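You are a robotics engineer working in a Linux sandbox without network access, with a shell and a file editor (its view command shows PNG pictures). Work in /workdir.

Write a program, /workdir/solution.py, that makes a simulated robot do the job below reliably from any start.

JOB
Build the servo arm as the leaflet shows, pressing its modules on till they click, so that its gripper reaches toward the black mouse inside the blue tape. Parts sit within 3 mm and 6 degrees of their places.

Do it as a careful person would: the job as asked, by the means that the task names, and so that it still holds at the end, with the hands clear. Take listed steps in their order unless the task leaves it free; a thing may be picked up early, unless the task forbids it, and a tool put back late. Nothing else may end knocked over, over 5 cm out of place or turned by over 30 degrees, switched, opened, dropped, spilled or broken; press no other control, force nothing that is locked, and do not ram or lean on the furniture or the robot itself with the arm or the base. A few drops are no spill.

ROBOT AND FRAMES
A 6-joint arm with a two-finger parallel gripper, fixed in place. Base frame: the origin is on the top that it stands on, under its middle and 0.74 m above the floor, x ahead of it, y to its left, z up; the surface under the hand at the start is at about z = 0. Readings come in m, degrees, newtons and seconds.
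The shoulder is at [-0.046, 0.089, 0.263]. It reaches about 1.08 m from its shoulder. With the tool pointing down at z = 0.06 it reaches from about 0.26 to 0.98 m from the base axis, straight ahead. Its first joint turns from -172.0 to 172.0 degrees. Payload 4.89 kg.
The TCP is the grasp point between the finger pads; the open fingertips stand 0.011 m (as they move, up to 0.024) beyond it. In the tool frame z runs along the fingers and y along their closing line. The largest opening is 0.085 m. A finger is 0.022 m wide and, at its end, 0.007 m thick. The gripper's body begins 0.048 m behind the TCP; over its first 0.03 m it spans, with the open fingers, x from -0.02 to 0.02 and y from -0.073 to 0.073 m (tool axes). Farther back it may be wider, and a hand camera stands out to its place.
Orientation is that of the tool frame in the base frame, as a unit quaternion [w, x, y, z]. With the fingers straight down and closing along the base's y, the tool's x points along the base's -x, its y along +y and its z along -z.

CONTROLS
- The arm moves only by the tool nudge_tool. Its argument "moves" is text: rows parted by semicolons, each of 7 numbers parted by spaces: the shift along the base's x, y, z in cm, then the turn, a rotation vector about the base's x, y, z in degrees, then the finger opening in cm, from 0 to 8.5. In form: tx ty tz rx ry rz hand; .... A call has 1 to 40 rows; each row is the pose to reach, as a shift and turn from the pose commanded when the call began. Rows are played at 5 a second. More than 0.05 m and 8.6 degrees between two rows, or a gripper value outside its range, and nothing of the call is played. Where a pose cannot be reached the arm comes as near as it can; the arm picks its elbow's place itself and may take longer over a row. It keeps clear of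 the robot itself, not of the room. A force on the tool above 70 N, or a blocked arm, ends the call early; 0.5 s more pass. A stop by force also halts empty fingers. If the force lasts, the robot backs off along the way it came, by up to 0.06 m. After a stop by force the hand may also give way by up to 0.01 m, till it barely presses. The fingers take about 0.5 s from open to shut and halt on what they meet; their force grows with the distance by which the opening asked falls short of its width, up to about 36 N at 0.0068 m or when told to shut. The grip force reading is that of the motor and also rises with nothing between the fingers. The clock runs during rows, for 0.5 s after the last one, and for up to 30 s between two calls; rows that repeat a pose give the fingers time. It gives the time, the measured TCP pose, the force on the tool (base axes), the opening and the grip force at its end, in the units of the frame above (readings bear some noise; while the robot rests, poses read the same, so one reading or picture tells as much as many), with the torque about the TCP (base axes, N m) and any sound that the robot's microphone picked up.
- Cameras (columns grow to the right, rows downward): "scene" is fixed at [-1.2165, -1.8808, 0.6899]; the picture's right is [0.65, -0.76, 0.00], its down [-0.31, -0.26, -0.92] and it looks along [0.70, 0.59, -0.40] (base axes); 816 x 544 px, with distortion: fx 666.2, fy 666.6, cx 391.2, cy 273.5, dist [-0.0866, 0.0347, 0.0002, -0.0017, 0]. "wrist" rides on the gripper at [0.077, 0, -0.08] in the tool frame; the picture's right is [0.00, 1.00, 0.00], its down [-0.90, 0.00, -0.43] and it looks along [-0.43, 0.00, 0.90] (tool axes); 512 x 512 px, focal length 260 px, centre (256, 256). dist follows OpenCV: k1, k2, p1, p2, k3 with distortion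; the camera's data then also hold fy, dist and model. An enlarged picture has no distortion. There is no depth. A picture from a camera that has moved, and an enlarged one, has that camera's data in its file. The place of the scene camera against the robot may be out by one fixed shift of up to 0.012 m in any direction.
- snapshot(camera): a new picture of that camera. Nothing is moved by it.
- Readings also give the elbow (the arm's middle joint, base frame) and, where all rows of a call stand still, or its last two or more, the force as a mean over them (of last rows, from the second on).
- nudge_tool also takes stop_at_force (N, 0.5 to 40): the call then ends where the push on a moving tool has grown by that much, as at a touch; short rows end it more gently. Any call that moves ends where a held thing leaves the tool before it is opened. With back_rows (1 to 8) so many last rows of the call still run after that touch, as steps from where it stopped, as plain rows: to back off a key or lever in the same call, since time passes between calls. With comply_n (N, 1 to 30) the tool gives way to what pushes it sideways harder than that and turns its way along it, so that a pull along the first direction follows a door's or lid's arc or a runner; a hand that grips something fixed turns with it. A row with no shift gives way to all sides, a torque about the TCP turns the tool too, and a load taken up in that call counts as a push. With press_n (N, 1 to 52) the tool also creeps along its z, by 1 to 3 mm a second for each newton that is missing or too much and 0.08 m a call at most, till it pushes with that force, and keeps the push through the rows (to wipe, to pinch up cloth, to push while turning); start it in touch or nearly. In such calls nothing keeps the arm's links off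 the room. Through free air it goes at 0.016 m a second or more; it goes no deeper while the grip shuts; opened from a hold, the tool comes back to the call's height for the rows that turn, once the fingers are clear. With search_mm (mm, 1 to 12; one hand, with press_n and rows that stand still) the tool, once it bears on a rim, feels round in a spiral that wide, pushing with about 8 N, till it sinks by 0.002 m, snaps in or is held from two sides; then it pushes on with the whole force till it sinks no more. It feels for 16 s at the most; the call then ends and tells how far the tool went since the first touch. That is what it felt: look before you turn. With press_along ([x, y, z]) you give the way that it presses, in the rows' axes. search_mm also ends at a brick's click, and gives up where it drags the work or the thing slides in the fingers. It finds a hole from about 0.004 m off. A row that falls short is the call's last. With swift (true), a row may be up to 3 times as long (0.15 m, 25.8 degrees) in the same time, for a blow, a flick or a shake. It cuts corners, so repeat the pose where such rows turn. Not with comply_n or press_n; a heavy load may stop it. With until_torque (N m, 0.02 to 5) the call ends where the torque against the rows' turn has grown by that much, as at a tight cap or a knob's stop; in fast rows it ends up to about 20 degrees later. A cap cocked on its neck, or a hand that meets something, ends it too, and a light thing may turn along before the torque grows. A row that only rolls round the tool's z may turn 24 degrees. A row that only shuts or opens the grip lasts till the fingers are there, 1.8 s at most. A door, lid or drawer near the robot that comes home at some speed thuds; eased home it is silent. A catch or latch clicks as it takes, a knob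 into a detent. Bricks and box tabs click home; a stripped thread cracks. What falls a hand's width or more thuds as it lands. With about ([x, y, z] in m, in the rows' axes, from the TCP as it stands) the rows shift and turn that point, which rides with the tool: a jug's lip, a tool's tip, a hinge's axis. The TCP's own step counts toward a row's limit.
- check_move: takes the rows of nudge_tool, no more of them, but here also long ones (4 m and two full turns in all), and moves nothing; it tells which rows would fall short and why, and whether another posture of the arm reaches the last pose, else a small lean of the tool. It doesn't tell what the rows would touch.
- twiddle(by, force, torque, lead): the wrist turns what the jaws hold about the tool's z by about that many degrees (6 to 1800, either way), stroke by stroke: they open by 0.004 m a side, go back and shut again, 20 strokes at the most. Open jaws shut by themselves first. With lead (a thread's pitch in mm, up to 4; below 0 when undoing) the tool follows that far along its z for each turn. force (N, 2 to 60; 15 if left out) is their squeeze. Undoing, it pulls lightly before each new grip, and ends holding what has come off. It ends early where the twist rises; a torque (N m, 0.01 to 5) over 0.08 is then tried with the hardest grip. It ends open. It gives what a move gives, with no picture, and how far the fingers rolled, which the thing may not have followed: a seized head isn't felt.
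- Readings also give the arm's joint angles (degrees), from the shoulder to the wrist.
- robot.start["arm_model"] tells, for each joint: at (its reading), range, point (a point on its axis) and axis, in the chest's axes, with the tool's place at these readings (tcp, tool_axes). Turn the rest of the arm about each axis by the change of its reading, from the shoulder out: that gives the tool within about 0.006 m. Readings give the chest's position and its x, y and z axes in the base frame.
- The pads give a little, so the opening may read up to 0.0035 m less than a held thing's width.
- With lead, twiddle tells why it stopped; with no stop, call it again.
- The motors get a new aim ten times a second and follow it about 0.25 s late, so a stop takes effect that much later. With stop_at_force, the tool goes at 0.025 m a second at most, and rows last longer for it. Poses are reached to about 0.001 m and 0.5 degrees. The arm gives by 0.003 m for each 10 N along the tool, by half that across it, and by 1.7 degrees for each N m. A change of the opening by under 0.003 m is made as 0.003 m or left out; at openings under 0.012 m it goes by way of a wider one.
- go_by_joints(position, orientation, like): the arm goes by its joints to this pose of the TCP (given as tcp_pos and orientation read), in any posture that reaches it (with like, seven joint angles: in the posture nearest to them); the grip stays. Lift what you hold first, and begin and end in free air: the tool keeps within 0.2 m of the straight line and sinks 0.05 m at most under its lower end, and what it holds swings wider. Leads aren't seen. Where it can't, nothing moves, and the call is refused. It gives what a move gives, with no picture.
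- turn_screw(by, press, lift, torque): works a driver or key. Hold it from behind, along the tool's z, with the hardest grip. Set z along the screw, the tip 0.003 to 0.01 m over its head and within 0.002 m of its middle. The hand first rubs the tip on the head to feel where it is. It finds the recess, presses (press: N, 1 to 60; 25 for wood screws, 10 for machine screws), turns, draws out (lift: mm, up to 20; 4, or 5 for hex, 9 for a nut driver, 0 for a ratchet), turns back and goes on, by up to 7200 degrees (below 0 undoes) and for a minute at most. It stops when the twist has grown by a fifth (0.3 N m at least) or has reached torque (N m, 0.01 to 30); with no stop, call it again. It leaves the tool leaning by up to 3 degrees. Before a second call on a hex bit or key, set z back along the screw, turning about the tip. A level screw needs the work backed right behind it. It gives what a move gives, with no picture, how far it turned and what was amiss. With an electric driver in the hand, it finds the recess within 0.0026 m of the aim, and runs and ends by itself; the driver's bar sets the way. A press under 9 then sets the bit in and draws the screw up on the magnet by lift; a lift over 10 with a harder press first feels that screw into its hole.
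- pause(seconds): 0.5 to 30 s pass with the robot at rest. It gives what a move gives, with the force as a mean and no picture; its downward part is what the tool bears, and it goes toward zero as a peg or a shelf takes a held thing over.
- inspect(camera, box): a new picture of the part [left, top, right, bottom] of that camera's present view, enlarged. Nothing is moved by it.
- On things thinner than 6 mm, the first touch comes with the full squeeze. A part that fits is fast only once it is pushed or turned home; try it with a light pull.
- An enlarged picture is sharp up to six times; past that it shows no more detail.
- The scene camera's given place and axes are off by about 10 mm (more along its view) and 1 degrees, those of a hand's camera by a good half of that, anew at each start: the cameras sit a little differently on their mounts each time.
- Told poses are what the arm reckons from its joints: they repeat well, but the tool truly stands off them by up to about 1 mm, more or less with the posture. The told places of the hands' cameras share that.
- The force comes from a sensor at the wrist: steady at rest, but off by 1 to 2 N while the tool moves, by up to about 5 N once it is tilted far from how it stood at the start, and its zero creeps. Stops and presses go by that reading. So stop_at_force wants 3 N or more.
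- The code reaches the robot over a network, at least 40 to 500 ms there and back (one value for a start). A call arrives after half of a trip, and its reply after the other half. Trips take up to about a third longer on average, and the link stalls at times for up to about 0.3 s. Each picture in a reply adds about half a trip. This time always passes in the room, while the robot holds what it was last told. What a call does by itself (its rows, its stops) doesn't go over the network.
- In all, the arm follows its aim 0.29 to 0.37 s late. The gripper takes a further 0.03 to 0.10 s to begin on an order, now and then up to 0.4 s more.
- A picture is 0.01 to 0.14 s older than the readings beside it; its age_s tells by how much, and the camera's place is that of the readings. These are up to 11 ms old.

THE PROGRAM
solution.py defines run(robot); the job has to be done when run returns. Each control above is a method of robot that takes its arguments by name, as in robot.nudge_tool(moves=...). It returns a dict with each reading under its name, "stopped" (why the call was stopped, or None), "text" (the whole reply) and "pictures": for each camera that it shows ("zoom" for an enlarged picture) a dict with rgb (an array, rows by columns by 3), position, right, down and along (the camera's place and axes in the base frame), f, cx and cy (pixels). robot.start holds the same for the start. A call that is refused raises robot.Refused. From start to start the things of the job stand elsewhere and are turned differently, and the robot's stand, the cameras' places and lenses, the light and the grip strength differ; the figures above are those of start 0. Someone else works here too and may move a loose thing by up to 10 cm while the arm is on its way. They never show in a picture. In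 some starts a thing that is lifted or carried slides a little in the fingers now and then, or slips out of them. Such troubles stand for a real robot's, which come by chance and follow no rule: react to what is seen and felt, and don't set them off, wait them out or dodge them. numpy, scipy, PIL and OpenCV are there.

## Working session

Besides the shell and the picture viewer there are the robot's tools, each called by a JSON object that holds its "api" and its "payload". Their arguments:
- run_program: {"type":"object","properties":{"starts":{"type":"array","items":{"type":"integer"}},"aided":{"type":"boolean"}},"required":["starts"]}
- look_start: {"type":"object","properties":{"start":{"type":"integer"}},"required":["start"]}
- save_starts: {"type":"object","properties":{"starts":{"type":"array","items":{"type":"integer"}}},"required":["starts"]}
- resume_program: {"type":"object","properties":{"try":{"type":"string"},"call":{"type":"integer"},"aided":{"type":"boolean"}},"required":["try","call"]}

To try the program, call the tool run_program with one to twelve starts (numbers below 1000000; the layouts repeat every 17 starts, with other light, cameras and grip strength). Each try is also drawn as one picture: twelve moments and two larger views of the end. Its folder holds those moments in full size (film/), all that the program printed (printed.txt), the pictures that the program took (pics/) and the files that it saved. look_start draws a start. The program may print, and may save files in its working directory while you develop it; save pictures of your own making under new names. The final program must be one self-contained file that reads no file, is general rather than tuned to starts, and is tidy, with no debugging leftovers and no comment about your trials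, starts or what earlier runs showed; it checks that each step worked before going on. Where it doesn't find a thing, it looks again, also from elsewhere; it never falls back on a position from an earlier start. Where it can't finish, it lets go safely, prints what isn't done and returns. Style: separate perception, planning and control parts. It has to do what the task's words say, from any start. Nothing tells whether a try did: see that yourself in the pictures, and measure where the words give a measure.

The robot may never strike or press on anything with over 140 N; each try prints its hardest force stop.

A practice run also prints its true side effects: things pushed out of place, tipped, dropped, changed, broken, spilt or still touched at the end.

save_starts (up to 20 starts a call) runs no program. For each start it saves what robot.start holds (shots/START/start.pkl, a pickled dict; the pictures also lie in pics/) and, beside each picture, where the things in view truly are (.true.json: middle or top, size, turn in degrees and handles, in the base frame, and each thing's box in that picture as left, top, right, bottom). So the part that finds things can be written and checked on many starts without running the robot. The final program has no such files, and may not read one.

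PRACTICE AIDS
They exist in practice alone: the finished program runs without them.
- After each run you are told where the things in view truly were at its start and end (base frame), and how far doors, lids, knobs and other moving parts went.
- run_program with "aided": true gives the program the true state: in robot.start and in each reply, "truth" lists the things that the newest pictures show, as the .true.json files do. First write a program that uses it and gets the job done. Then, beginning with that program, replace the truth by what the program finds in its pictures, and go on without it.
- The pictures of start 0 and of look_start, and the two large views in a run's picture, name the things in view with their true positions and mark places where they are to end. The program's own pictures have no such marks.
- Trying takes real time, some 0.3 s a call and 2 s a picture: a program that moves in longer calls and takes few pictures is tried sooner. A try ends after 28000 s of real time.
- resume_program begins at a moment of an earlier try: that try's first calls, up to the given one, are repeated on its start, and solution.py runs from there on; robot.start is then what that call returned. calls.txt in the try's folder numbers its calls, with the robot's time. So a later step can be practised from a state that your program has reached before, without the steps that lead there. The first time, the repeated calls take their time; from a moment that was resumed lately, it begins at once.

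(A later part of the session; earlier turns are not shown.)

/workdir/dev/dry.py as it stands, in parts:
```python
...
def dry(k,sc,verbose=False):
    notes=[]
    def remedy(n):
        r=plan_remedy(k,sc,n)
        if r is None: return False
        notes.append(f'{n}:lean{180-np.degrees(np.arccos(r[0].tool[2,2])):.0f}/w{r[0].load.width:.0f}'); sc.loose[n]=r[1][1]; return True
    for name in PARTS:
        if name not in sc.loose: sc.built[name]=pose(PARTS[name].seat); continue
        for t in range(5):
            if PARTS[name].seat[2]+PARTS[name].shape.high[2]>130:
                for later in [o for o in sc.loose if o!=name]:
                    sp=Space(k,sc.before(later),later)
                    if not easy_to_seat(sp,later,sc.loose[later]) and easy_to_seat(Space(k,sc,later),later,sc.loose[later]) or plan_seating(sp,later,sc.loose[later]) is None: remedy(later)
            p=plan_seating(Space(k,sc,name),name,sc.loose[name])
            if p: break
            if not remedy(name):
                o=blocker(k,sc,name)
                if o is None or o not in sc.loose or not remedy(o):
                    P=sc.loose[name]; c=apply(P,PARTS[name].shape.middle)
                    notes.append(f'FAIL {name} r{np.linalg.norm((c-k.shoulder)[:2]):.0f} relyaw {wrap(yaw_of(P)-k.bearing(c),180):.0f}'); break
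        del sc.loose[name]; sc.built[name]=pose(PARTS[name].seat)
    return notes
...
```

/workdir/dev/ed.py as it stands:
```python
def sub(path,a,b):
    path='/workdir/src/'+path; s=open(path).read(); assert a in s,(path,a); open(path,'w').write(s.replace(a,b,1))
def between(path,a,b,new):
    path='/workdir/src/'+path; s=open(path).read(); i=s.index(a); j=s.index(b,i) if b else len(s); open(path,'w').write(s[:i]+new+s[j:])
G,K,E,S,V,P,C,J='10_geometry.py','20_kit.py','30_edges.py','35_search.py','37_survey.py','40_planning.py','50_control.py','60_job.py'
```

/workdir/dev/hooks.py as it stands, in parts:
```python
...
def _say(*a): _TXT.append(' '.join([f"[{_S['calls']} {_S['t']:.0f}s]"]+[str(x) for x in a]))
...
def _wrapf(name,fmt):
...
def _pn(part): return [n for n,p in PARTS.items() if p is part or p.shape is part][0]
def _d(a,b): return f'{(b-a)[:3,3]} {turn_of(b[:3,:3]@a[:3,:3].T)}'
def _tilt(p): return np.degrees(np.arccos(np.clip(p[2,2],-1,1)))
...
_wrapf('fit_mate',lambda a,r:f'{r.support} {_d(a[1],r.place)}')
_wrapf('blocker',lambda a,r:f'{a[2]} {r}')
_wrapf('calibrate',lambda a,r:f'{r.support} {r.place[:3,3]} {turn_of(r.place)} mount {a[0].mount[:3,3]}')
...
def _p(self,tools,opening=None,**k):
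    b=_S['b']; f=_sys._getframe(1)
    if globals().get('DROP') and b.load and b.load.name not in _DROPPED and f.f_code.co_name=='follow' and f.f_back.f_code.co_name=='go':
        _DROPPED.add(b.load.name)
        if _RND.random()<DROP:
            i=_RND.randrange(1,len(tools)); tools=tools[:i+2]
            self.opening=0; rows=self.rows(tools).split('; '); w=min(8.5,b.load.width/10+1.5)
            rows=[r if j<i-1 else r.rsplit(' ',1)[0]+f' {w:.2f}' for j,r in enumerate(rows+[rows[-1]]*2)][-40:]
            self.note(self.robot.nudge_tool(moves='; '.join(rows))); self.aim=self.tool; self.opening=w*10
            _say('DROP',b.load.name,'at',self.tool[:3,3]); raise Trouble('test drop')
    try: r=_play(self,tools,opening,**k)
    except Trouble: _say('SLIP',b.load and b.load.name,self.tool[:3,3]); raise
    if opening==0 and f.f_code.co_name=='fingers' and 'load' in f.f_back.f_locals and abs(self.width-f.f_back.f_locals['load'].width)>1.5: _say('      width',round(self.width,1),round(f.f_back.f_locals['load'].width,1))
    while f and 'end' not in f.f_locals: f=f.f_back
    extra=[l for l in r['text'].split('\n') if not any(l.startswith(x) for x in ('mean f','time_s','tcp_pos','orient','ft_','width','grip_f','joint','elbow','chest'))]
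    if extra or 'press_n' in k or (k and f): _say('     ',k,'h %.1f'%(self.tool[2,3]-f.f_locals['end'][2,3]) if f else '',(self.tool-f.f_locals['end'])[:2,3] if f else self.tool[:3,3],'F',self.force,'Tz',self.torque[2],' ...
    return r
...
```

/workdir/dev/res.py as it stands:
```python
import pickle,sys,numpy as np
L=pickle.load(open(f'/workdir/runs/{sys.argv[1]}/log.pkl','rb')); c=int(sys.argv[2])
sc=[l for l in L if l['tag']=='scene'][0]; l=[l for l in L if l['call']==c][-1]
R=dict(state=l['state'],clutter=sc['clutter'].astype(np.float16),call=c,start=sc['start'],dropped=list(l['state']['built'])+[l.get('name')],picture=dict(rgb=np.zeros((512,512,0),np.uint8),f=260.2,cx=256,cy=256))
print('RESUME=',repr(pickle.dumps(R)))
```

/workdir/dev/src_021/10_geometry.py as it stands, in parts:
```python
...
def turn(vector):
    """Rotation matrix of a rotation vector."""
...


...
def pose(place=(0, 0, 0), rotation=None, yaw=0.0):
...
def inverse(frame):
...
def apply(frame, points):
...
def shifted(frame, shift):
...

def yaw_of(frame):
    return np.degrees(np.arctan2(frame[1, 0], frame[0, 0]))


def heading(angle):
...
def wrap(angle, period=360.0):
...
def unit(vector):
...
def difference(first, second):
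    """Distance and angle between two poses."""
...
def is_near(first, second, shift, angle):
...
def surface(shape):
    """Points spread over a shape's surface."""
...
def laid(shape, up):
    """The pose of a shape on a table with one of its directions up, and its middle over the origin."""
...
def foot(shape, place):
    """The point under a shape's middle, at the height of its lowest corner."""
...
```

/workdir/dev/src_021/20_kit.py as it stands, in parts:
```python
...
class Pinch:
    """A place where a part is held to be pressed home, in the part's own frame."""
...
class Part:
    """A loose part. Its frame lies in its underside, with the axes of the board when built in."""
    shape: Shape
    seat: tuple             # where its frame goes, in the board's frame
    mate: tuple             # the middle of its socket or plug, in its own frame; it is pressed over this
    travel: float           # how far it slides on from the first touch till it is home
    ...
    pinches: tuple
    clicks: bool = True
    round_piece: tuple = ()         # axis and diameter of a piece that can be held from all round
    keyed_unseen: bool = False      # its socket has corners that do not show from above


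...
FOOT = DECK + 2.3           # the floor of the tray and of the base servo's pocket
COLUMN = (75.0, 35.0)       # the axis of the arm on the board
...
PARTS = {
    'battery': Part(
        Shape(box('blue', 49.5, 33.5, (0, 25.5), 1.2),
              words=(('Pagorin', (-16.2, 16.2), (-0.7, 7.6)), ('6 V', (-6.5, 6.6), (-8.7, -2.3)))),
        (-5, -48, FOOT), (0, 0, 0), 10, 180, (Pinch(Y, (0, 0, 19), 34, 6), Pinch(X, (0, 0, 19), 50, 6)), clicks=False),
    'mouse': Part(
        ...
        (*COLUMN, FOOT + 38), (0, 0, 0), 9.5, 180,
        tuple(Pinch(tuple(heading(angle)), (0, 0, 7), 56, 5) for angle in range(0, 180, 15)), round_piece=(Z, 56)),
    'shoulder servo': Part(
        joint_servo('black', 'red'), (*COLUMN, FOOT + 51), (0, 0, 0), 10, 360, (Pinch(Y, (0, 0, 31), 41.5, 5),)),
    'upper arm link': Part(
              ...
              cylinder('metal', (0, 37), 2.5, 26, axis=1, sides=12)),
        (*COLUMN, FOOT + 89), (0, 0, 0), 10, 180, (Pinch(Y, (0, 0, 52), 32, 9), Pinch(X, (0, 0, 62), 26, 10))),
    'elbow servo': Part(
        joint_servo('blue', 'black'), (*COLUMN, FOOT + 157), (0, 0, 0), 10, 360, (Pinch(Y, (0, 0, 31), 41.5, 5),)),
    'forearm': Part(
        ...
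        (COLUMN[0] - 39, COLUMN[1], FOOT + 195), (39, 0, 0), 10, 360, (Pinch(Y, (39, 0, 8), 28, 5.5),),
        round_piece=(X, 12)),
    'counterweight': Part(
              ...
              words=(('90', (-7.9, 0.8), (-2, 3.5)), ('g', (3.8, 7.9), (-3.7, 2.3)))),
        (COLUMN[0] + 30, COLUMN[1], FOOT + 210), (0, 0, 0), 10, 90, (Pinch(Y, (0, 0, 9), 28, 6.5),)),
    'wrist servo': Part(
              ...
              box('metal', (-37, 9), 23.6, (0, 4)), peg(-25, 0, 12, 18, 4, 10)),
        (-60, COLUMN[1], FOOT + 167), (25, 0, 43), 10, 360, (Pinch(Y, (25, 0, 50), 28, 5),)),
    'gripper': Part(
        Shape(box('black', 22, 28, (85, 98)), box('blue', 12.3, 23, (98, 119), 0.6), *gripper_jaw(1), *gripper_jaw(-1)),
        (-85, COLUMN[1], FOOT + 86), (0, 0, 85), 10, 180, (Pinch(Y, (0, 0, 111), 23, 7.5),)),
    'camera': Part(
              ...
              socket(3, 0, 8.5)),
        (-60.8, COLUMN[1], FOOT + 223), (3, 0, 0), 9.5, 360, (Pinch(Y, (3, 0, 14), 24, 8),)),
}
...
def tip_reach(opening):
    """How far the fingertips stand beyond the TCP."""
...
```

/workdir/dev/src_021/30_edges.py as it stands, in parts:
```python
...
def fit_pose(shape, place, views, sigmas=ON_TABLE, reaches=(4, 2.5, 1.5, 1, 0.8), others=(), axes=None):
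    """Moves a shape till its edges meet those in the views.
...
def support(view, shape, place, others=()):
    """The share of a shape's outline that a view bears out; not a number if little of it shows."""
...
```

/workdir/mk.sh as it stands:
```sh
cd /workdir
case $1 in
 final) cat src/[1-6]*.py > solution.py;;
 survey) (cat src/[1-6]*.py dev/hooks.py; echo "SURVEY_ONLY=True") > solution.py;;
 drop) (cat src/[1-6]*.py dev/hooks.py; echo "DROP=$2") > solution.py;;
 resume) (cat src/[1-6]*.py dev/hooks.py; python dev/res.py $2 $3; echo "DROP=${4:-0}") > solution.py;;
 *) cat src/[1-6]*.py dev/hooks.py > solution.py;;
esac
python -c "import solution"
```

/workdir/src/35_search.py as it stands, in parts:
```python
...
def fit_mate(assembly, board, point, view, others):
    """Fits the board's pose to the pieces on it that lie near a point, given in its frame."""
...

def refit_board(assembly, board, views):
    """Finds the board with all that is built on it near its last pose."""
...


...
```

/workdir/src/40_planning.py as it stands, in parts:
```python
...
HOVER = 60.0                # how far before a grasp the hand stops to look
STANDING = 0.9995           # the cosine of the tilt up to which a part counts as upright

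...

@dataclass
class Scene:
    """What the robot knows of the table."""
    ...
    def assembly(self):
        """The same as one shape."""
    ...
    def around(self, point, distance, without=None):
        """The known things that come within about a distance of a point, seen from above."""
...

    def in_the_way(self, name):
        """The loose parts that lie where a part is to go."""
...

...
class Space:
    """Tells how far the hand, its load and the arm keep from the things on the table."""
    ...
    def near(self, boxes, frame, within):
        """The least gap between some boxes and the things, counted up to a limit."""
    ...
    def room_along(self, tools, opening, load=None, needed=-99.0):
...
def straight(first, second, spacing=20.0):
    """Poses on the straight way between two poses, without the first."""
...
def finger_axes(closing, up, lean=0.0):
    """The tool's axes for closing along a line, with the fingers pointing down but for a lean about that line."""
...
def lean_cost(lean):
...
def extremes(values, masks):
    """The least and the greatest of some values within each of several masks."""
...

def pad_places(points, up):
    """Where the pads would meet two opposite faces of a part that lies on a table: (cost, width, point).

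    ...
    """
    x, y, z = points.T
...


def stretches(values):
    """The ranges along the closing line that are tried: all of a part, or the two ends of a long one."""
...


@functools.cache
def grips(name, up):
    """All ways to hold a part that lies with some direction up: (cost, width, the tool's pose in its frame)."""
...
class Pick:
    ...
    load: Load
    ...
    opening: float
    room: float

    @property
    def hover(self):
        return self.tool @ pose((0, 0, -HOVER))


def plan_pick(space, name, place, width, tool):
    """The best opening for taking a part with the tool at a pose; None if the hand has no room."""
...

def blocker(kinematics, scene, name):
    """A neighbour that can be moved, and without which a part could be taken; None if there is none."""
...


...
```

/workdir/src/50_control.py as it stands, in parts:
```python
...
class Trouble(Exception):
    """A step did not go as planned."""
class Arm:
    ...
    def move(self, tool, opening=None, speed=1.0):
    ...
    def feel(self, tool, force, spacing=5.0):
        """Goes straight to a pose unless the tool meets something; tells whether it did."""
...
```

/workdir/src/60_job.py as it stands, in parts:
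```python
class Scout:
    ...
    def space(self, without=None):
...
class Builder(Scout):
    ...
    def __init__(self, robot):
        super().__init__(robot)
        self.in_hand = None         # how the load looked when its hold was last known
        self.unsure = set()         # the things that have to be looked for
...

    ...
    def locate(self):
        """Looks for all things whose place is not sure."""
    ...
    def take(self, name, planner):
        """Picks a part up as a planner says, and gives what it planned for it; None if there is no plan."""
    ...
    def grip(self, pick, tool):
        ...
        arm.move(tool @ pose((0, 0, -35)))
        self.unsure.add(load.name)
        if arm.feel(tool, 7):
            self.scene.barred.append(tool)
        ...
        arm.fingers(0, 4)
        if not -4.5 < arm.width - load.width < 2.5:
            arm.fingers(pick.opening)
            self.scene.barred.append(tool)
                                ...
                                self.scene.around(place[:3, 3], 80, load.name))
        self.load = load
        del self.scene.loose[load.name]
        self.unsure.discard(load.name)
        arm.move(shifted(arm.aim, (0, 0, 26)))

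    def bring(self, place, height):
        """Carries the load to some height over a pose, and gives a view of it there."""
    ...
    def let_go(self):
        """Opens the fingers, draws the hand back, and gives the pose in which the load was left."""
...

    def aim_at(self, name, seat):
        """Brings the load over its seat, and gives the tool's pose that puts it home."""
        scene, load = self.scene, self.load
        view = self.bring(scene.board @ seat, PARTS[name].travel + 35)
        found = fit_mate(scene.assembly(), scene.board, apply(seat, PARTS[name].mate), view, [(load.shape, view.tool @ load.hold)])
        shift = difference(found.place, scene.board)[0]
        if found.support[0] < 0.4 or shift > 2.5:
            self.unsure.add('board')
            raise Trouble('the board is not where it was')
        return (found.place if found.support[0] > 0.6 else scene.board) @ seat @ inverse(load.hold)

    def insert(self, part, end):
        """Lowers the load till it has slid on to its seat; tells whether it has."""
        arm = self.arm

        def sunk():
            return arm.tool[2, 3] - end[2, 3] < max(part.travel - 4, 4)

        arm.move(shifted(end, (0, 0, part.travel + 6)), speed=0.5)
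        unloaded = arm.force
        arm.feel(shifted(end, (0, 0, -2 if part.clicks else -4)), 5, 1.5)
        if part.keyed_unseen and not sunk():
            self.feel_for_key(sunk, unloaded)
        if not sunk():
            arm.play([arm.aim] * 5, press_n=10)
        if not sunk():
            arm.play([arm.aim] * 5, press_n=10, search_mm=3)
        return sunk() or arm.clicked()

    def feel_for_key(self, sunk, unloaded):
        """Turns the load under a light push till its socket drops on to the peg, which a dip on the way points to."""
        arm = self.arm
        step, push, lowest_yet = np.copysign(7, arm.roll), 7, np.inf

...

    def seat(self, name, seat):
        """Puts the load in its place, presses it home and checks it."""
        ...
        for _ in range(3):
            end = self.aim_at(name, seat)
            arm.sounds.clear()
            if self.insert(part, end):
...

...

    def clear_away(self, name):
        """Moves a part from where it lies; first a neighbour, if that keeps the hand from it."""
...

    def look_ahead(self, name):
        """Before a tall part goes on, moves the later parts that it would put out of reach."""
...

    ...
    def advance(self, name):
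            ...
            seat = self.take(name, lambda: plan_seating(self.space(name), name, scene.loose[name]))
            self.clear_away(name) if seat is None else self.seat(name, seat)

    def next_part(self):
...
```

```bash
cd /workdir && cat > dev/e1.py <<'E'
exec(open('/workdir/dev/ed.py').read())
# --- kit: parents
sub(K,"    clicks: bool = True\n","    parent: str = ''        # the part that it goes on, if not the board\n    clicks: bool = True\n")
sub(K,"for angle in range(0, 180, 15)), round_piece=(Z, 56)),","for angle in range(0, 180, 15)),\n        'base servo', round_piece=(Z, 56)),")
sub(K,"(*COLUMN, FOOT + 51), (0, 0, 0), 10, 360, (Pinch(Y, (0, 0, 31), 41.5, 5),)),","(*COLUMN, FOOT + 51), (0, 0, 0), 10, 360, (Pinch(Y, (0, 0, 31), 41.5, 5),),\n        'turntable'),")
sub(K,"(Pinch(Y, (0, 0, 52), 32, 9), Pinch(X, (0, 0, 62), 26, 10))),","(Pinch(Y, (0, 0, 52), 32, 9), Pinch(X, (0, 0, 62), 26, 10)),\n        'shoulder servo'),")
sub(K,"(*COLUMN, FOOT + 157), (0, 0, 0), 10, 360, (Pinch(Y, (0, 0, 31), 41.5, 5),)),","(*COLUMN, FOOT + 157), (0, 0, 0), 10, 360, (Pinch(Y, (0, 0, 31), 41.5, 5),),\n        'upper arm link'),")
sub(K,"        round_piece=(X, 12)),","        'elbow servo', round_piece=(X, 12)),")
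sub(K,"(Pinch(Y, (0, 0, 9), 28, 6.5),)),","(Pinch(Y, (0, 0, 9), 28, 6.5),), 'forearm'),")
sub(K,"(Pinch(Y, (25, 0, 50), 28, 5),)),","(Pinch(Y, (25, 0, 50), 28, 5),), 'forearm'),")
sub(K,"(Pinch(Y, (0, 0, 111), 23, 7.5),)),","(Pinch(Y, (0, 0, 111), 23, 7.5),), 'wrist servo'),")
sub(K,"(Pinch(Y, (3, 0, 14), 24, 8),)),","(Pinch(Y, (3, 0, 14), 24, 8),), 'wrist servo'),")
sub(G,"def yaw_of(frame):",'''def spun(frame, point, angle):
    """A pose turned about its own z axis through one of its points."""
    return frame @ pose(point, yaw=angle) @ pose(np.negative(point))


def yaw_of(frame):''')
# --- perception
sub(S,"def refit_board(",'''def fit_spin(shape, place, view, others):
    """By how much a shape is turned about its own z axis from a pose; zero if the view does not tell."""
    found = fit_pose(shape, place, [view], (1, 1, 0.3, 0.02, 0.02, 6), (2.5, 2, 1.5, 1, 0.8), others, place[:3, :3])
    return yaw_of(inverse(place) @ found.place) if found.support[0] > 0.6 else 0.0


def refit_board(''')
# --- planning
sub(P,"    def in_the_way(self, name):",'''    def true_seat(self, name, seat):
        """A part's seat as the part under it really stands; the play of their joint takes up some of a twist."""
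        part = PARTS[name]
        if not part.parent:
            return seat
        under = self.built[part.parent]
        twist = wrap(yaw_of(under), PARTS[part.parent].period)
        error = under @ inverse(pose(PARTS[part.parent].seat, yaw=yaw_of(under) - twist))
        return spun(error @ seat, part.mate, -np.clip(twist, -PLAY, PLAY))

    def in_the_way(self, name):''')
sub(P,"STANDING = ","PLAY = 1.2                  # by how much a socket can turn on its peg\nSTANDING = ")
between(P,"def pad_places(","def stretches(",'''def pad_places(points, up, slack):
    """Where the pads would meet two opposite faces of a part that lies on a table: (cost, width, point).

    All is in the tool's axes, about the part's centroid; the point lies between the fingertips.
    The slack is by how much the faces may be out of square.
    """
    x, y, z = points.T
    slides, tips = (grid.ravel() for grid in np.meshgrid(np.arange(x.min() // 5 + 1, x.max() / 5) * 5,
                                                         np.arange(z.min() + 7, z.max() + 8, 3.5)))
    aside, behind = np.abs(x - slides[:, None]), tips[:, None] - z
    met = (aside < 10) & (behind > 1) & (behind < 36)
    sides, inner = extremes(y, (aside < 12.5) & (behind > -1.5)), extremes(y, met & (aside < 6))
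    widths, spots = sides[1] - sides[0], np.c_[slides, sides.mean(0), tips]
    floor_gaps = spots @ up - 11 * abs(up[0]) - (widths / 2 + 12) * abs(up[1]) - (points @ up).min()
    good = (np.abs(sides - inner).max(0) < slack) & (widths > 7) & (widths < 74) & (floor_gaps > 2.2)
    faces = [met[good] & (np.abs(y - side[good, None]) < slack + 0.4) for side in sides]
    bounds = np.array([[extremes(values, face) for values in (x, z)] for face in faces])
    low, high = bounds[:, :, 0].max(0), bounds[:, :, 1].min(0)
    size, lever = np.linalg.norm(np.maximum(high - low, 0), axis=0), np.linalg.norm(low + high, axis=0) / 2
    costs = (30 + 1.5 * lever) / np.maximum(size, 1) + np.maximum(4 - floor_gaps[good], 0) / 2
    firm = (high - low > -0.5).all(0) & (size > 6) & (lever < 4 * size)
    return sorted(zip(costs[firm], widths[good][firm], spots[good][firm]), key=score)


''')
between(P,"@functools.cache\ndef grips(","@dataclass\nclass Pick",'''def closing_lines(part, up, rough):
    """The lines along which the fingers may close on a part, each with the width that it must have, if any."""
    if rough:
        return [(heading(angle) @ laid(part.shape, up)[:3, :3], None) for angle in range(0, 180, 15)]
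    lines = [(np.array(line, float), None) for line in (X, Y, Z)]
    if part.round_piece:
        axis, diameter = part.round_piece
        lines += [(turn(np.multiply(axis, angle)) @ Y, diameter) for angle in range(15, 180, 15) if angle != 90]
    return [(line, wanted) for line, wanted in lines if abs(line @ up) < 0.6]


@functools.cache
def grips(name, up, rough):
    """All ways to hold a part that lies with some direction up: (cost, width, the tool's pose in its frame).

    Rough grips need not be square to its faces; they are good only for dragging it.
    """
    part, up, found = PARTS[name], unit(up), []
    for (closing, wanted), lean in itertools.product(closing_lines(part, up, rough), np.arange(-67.5, 68, 7.5)):
        axes = finger_axes(closing, up, lean)
        points = (surface(part.shape) - part.shape.centroid) @ axes
        for low, high in stretches(points[:, 1]):
            piece, chosen = points[(points[:, 1] > low) & (points[:, 1] < high)], []
            for cost, width, spot in pad_places(piece, up @ axes, 6.0 if rough else 0.3):
                fits = abs(width - (wanted or width)) < 1 and low + 12 < spot[1] - width / 2 < high - 12 - width
                if fits and len(chosen) < 5 and all(np.linalg.norm(spot - other) > 9 for other in chosen):
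                    chosen.append(spot)
                    tool = pose(part.shape.centroid, axes) @ pose(spot - (0, 0, tip_reach(width)))
                    cost += lean_cost(lean) + 5 * abs(closing @ up) + abs(spot[1]) / 10
                    found += [(cost, width, tool @ pose(yaw=yaw)) for yaw in (0, 180)]
    return sorted(found, key=score)


def grips_at(name, place, rough=False):
    return [(cost, width, place @ tool) for cost, width, tool in grips(name, tuple(place[2, :3].round(2)), rough)]


''')
sub(P,"    room: float\n\n    @property","    room: float\n    rough: bool = False\n\n    @property")
sub(P,"def blocker(",'''def plan_drag(space, name, place):
    """For a part that no firm grip gets at: a rough pick, and the shift that drags it to a better spot."""
    shape, ground, spot = PARTS[name].shape, space.scene.ground, foot(PARTS[name].shape, place)

    def drawback(shift):
        radius = np.linalg.norm((spot + shift - space.kinematics.shoulder)[:2])
        outside = max((ground[:, :2] @ (spot + shift)[:2] + ground[:, 2]).max(), 0)
        return max(abs(radius - 620) - 200, 0) + 2 * outside - space.near(shape.bounds, shifted(place, shift), 60)

    def steps(start, shift):
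        return straight(start, shifted(start, shift), 10)

    needed = space.near(shape.bounds, place, 5) - 1
    shifts = sorted((length * heading(angle) for length in (35, 70) for angle in range(0, 360, 20)), key=drawback)
    shifts = [shift for shift in shifts if drawback(shift) < drawback(np.zeros(3)) - 8
              and all(space.near(shape.bounds, step, 5) >= needed for step in steps(place, shift))]
    for _, width, tool in grips_at(name, place, rough=True) if shifts else ():
        pick = plan_pick(space, name, place, width, tool)
        for shift in shifts if pick else ():
            if space.room_along(steps(tool, shift) + [shifted(pick.hover, shift)], pick.opening, needed=1) > 1:
                return replace(pick, rough=True), shift
    return None


def blocker(''')
# --- control
sub(J,"""        if not -4.5 < arm.width - load.width < 2.5:
""","""        if not (-load.width / 2 if pick.rough else -4.5) < arm.width - load.width < 2.5:
""")
sub(J,"        self.load = load\n","        self.load, self.taken_at = load, tool\n")
sub(J,"        arm.move(shifted(arm.aim, (0, 0, 26)))\n","        arm.move(shifted(arm.aim, (0, 0, 2 if pick.rough else 26)))\n")
sub(J,"        self.in_hand = None ","        self.taken_at = None        # the tool's pose when it shut on the load\n        self.in_hand = None ")
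sub(J,"            self.unsure.add(load.name)\n            self.load, self.shaken","            scene.barred.append(self.taken_at)\n            self.unsure.add(load.name)\n            self.load, self.shaken")
between(J,"    def aim_at(","        unloaded = arm.force",'''    def aim_at(self, name, seat):
        """Brings the load over its seat: (the seat as it is found, the tool's pose that puts the load home)."""
        scene, load, part = self.scene, self.load, PARTS[name]
        for height in sorted({0, part.mate[2]}, reverse=True):
            view = self.bring(scene.board @ scene.true_seat(name, seat), height + part.travel + 35)
        held = view.tool @ load.hold
        if part.round_piece and part.round_piece[0] == Z and not part.keyed_unseen:
            load.hold = spun(load.hold, part.mate, fit_spin(load.shape, held, view, []))
        if part.parent:
            under, place = PARTS[part.parent], scene.board @ scene.built[part.parent]
            others = [thing for thing in scene.around(place[:3, 3], 150) if thing[0] is not under.shape]
            twist = fit_spin(under.shape, place, view, others + [(load.shape, held)])
            if abs(twist) > PLAY:
                scene.built[part.parent] = spun(scene.built[part.parent], under.mate, twist)
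        seat = scene.true_seat(name, seat)
        found = fit_mate(scene.assembly(), scene.board, apply(seat, part.mate), view, [(load.shape, held)])
        if found.support[0] < 0.4 or difference(found.place, scene.board)[0] > 2.5:
            self.unsure.add('board')
            raise Trouble('the board is not where it was')
        return seat, (found.place if found.support[0] > 0.6 else scene.board) @ seat @ inverse(load.hold)

    def insert(self, part, end):
        """Lowers the load till it has slid on to its seat; tells whether it has."""
        arm = self.arm

        def sunk():
            return arm.tool[2, 3] - end[2, 3] < max(part.travel - 4, 4)

        if not is_near(arm.aim, shifted(end, (0, 0, arm.aim[2, 3] - end[2, 3])), 1, 1):
            arm.move(shifted(end, (0, 0, part.travel + 35)), speed=0.5)
        if arm.feel(shifted(end, (0, 0, part.travel + 6)), 6):
            return False
''')
sub(J,"    def seat(self, name, seat):","    def seat(self, name, planned):")
sub(J,"            end = self.aim_at(name, seat)\n","            seat, end = self.aim_at(name, planned)\n")
between(J,"    def clear_away(","    def look_ahead(",'''    def drag(self, name):
        """Drags a part that cannot be lifted; tells whether that could be done."""
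        shift = self.take(name, lambda: plan_drag(self.space(name), name, self.scene.loose[name]))
        if shift is not None:
            self.arm.feel(shifted(self.arm.aim, shift), 12)
            self.let_go()
            self.unsure.add(name)
            self.locate()
        return shift is not None

    def clear_away(self, name):
        """Moves a part from where it lies; first a neighbour, if that keeps the hand from it."""
        scene = self.scene
        if self.remedy(name):
            return
        other = blocker(self.kinematics, scene, name)
        if other in scene.built:
            scene.loose[other] = scene.board @ scene.built.pop(other)
        if not (other and self.remedy(other) and self.remedy(name)) and not self.drag(name):
            scene.barred.clear()
            self.unsure.add(name)
            raise Trouble(f'the hand finds no room at the {name}')

''')
sub(J,"            self.clear_away(name) if seat is None else self.seat(name, seat)\n","            if seat is None:\n                self.clear_away(name)\n            else:\n                self.seat(name, seat)\n")
E
python dev/e1.py && sh mk.sh && python - <<'E'
import re
s=open('/workdir/dev/dry.py').read()
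s=s.replace("                if o is None or o not in sc.loose or not remedy(o):\n","                if o is None or o not in sc.loose or not remedy(o):\n                    d=plan_drag(Space(k,sc,name),name,sc.loose[name])\n                    if d: notes.append(f'DRAG {name} {d[1]} lean{180-np.degrees(np.arccos(d[0].tool[2,2])):.0f}'); sc.loose[name]=shifted(sc.loose[name],d[1]); continue\n")
open('/workdir/dev/dry.py','w').write(s)
s=open('/workdir/dev/hooks.py').read()
s=s.replace("_wrapf('blocker'","_wrapf('fit_spin',lambda a,r:f'{_pn(a[0])} {r:.1f}' if abs(r)>0.9 or r==0 else '')\n_wrapf('plan_drag',lambda a,r:f'{a[1]} '+('None' if r is None else f'w {r[0].load.width:.0f} lean {180-_tilt(r[0].tool):.0f} {r[1]}'))\n_wrapf('blocker'")
s=s.replace("    if extra or 'press_n'","    if not k and not r['stopped'] and difference(tools[-1],self.tool)[0]>3 and len(tools)<40: _say('      SHORT',_d(tools[-1],self.tool),'F',self.force)\n    if extra or 'press_n'")
open('/workdir/dev/hooks.py','w').write(s)
E
sh mk.sh; python dev/dry.py 023_start11 022_start2 022_start4 023_start13
```

```text
023_start11 ['turntable:lean30/w56', 'shoulder servo:lean30/w42', 'gripper:lean7/w33', 'camera:lean0/w24', 'FAIL elbow servo r1035 relyaw 33'] 10
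022_start2 ['base servo:lean15/w53', 'turntable:lean15/w56', 'shoulder servo:lean15/w42', 'forearm:lean23/w12'] 5
022_start4 ['controller:lean7/w46', 'elbow servo:lean0/w42', 'camera:lean0/w24', 'upper arm link:lean8/w32', 'forearm:lean30/w12'] 6
023_start13 ['controller:lean22/w46'] 3
```

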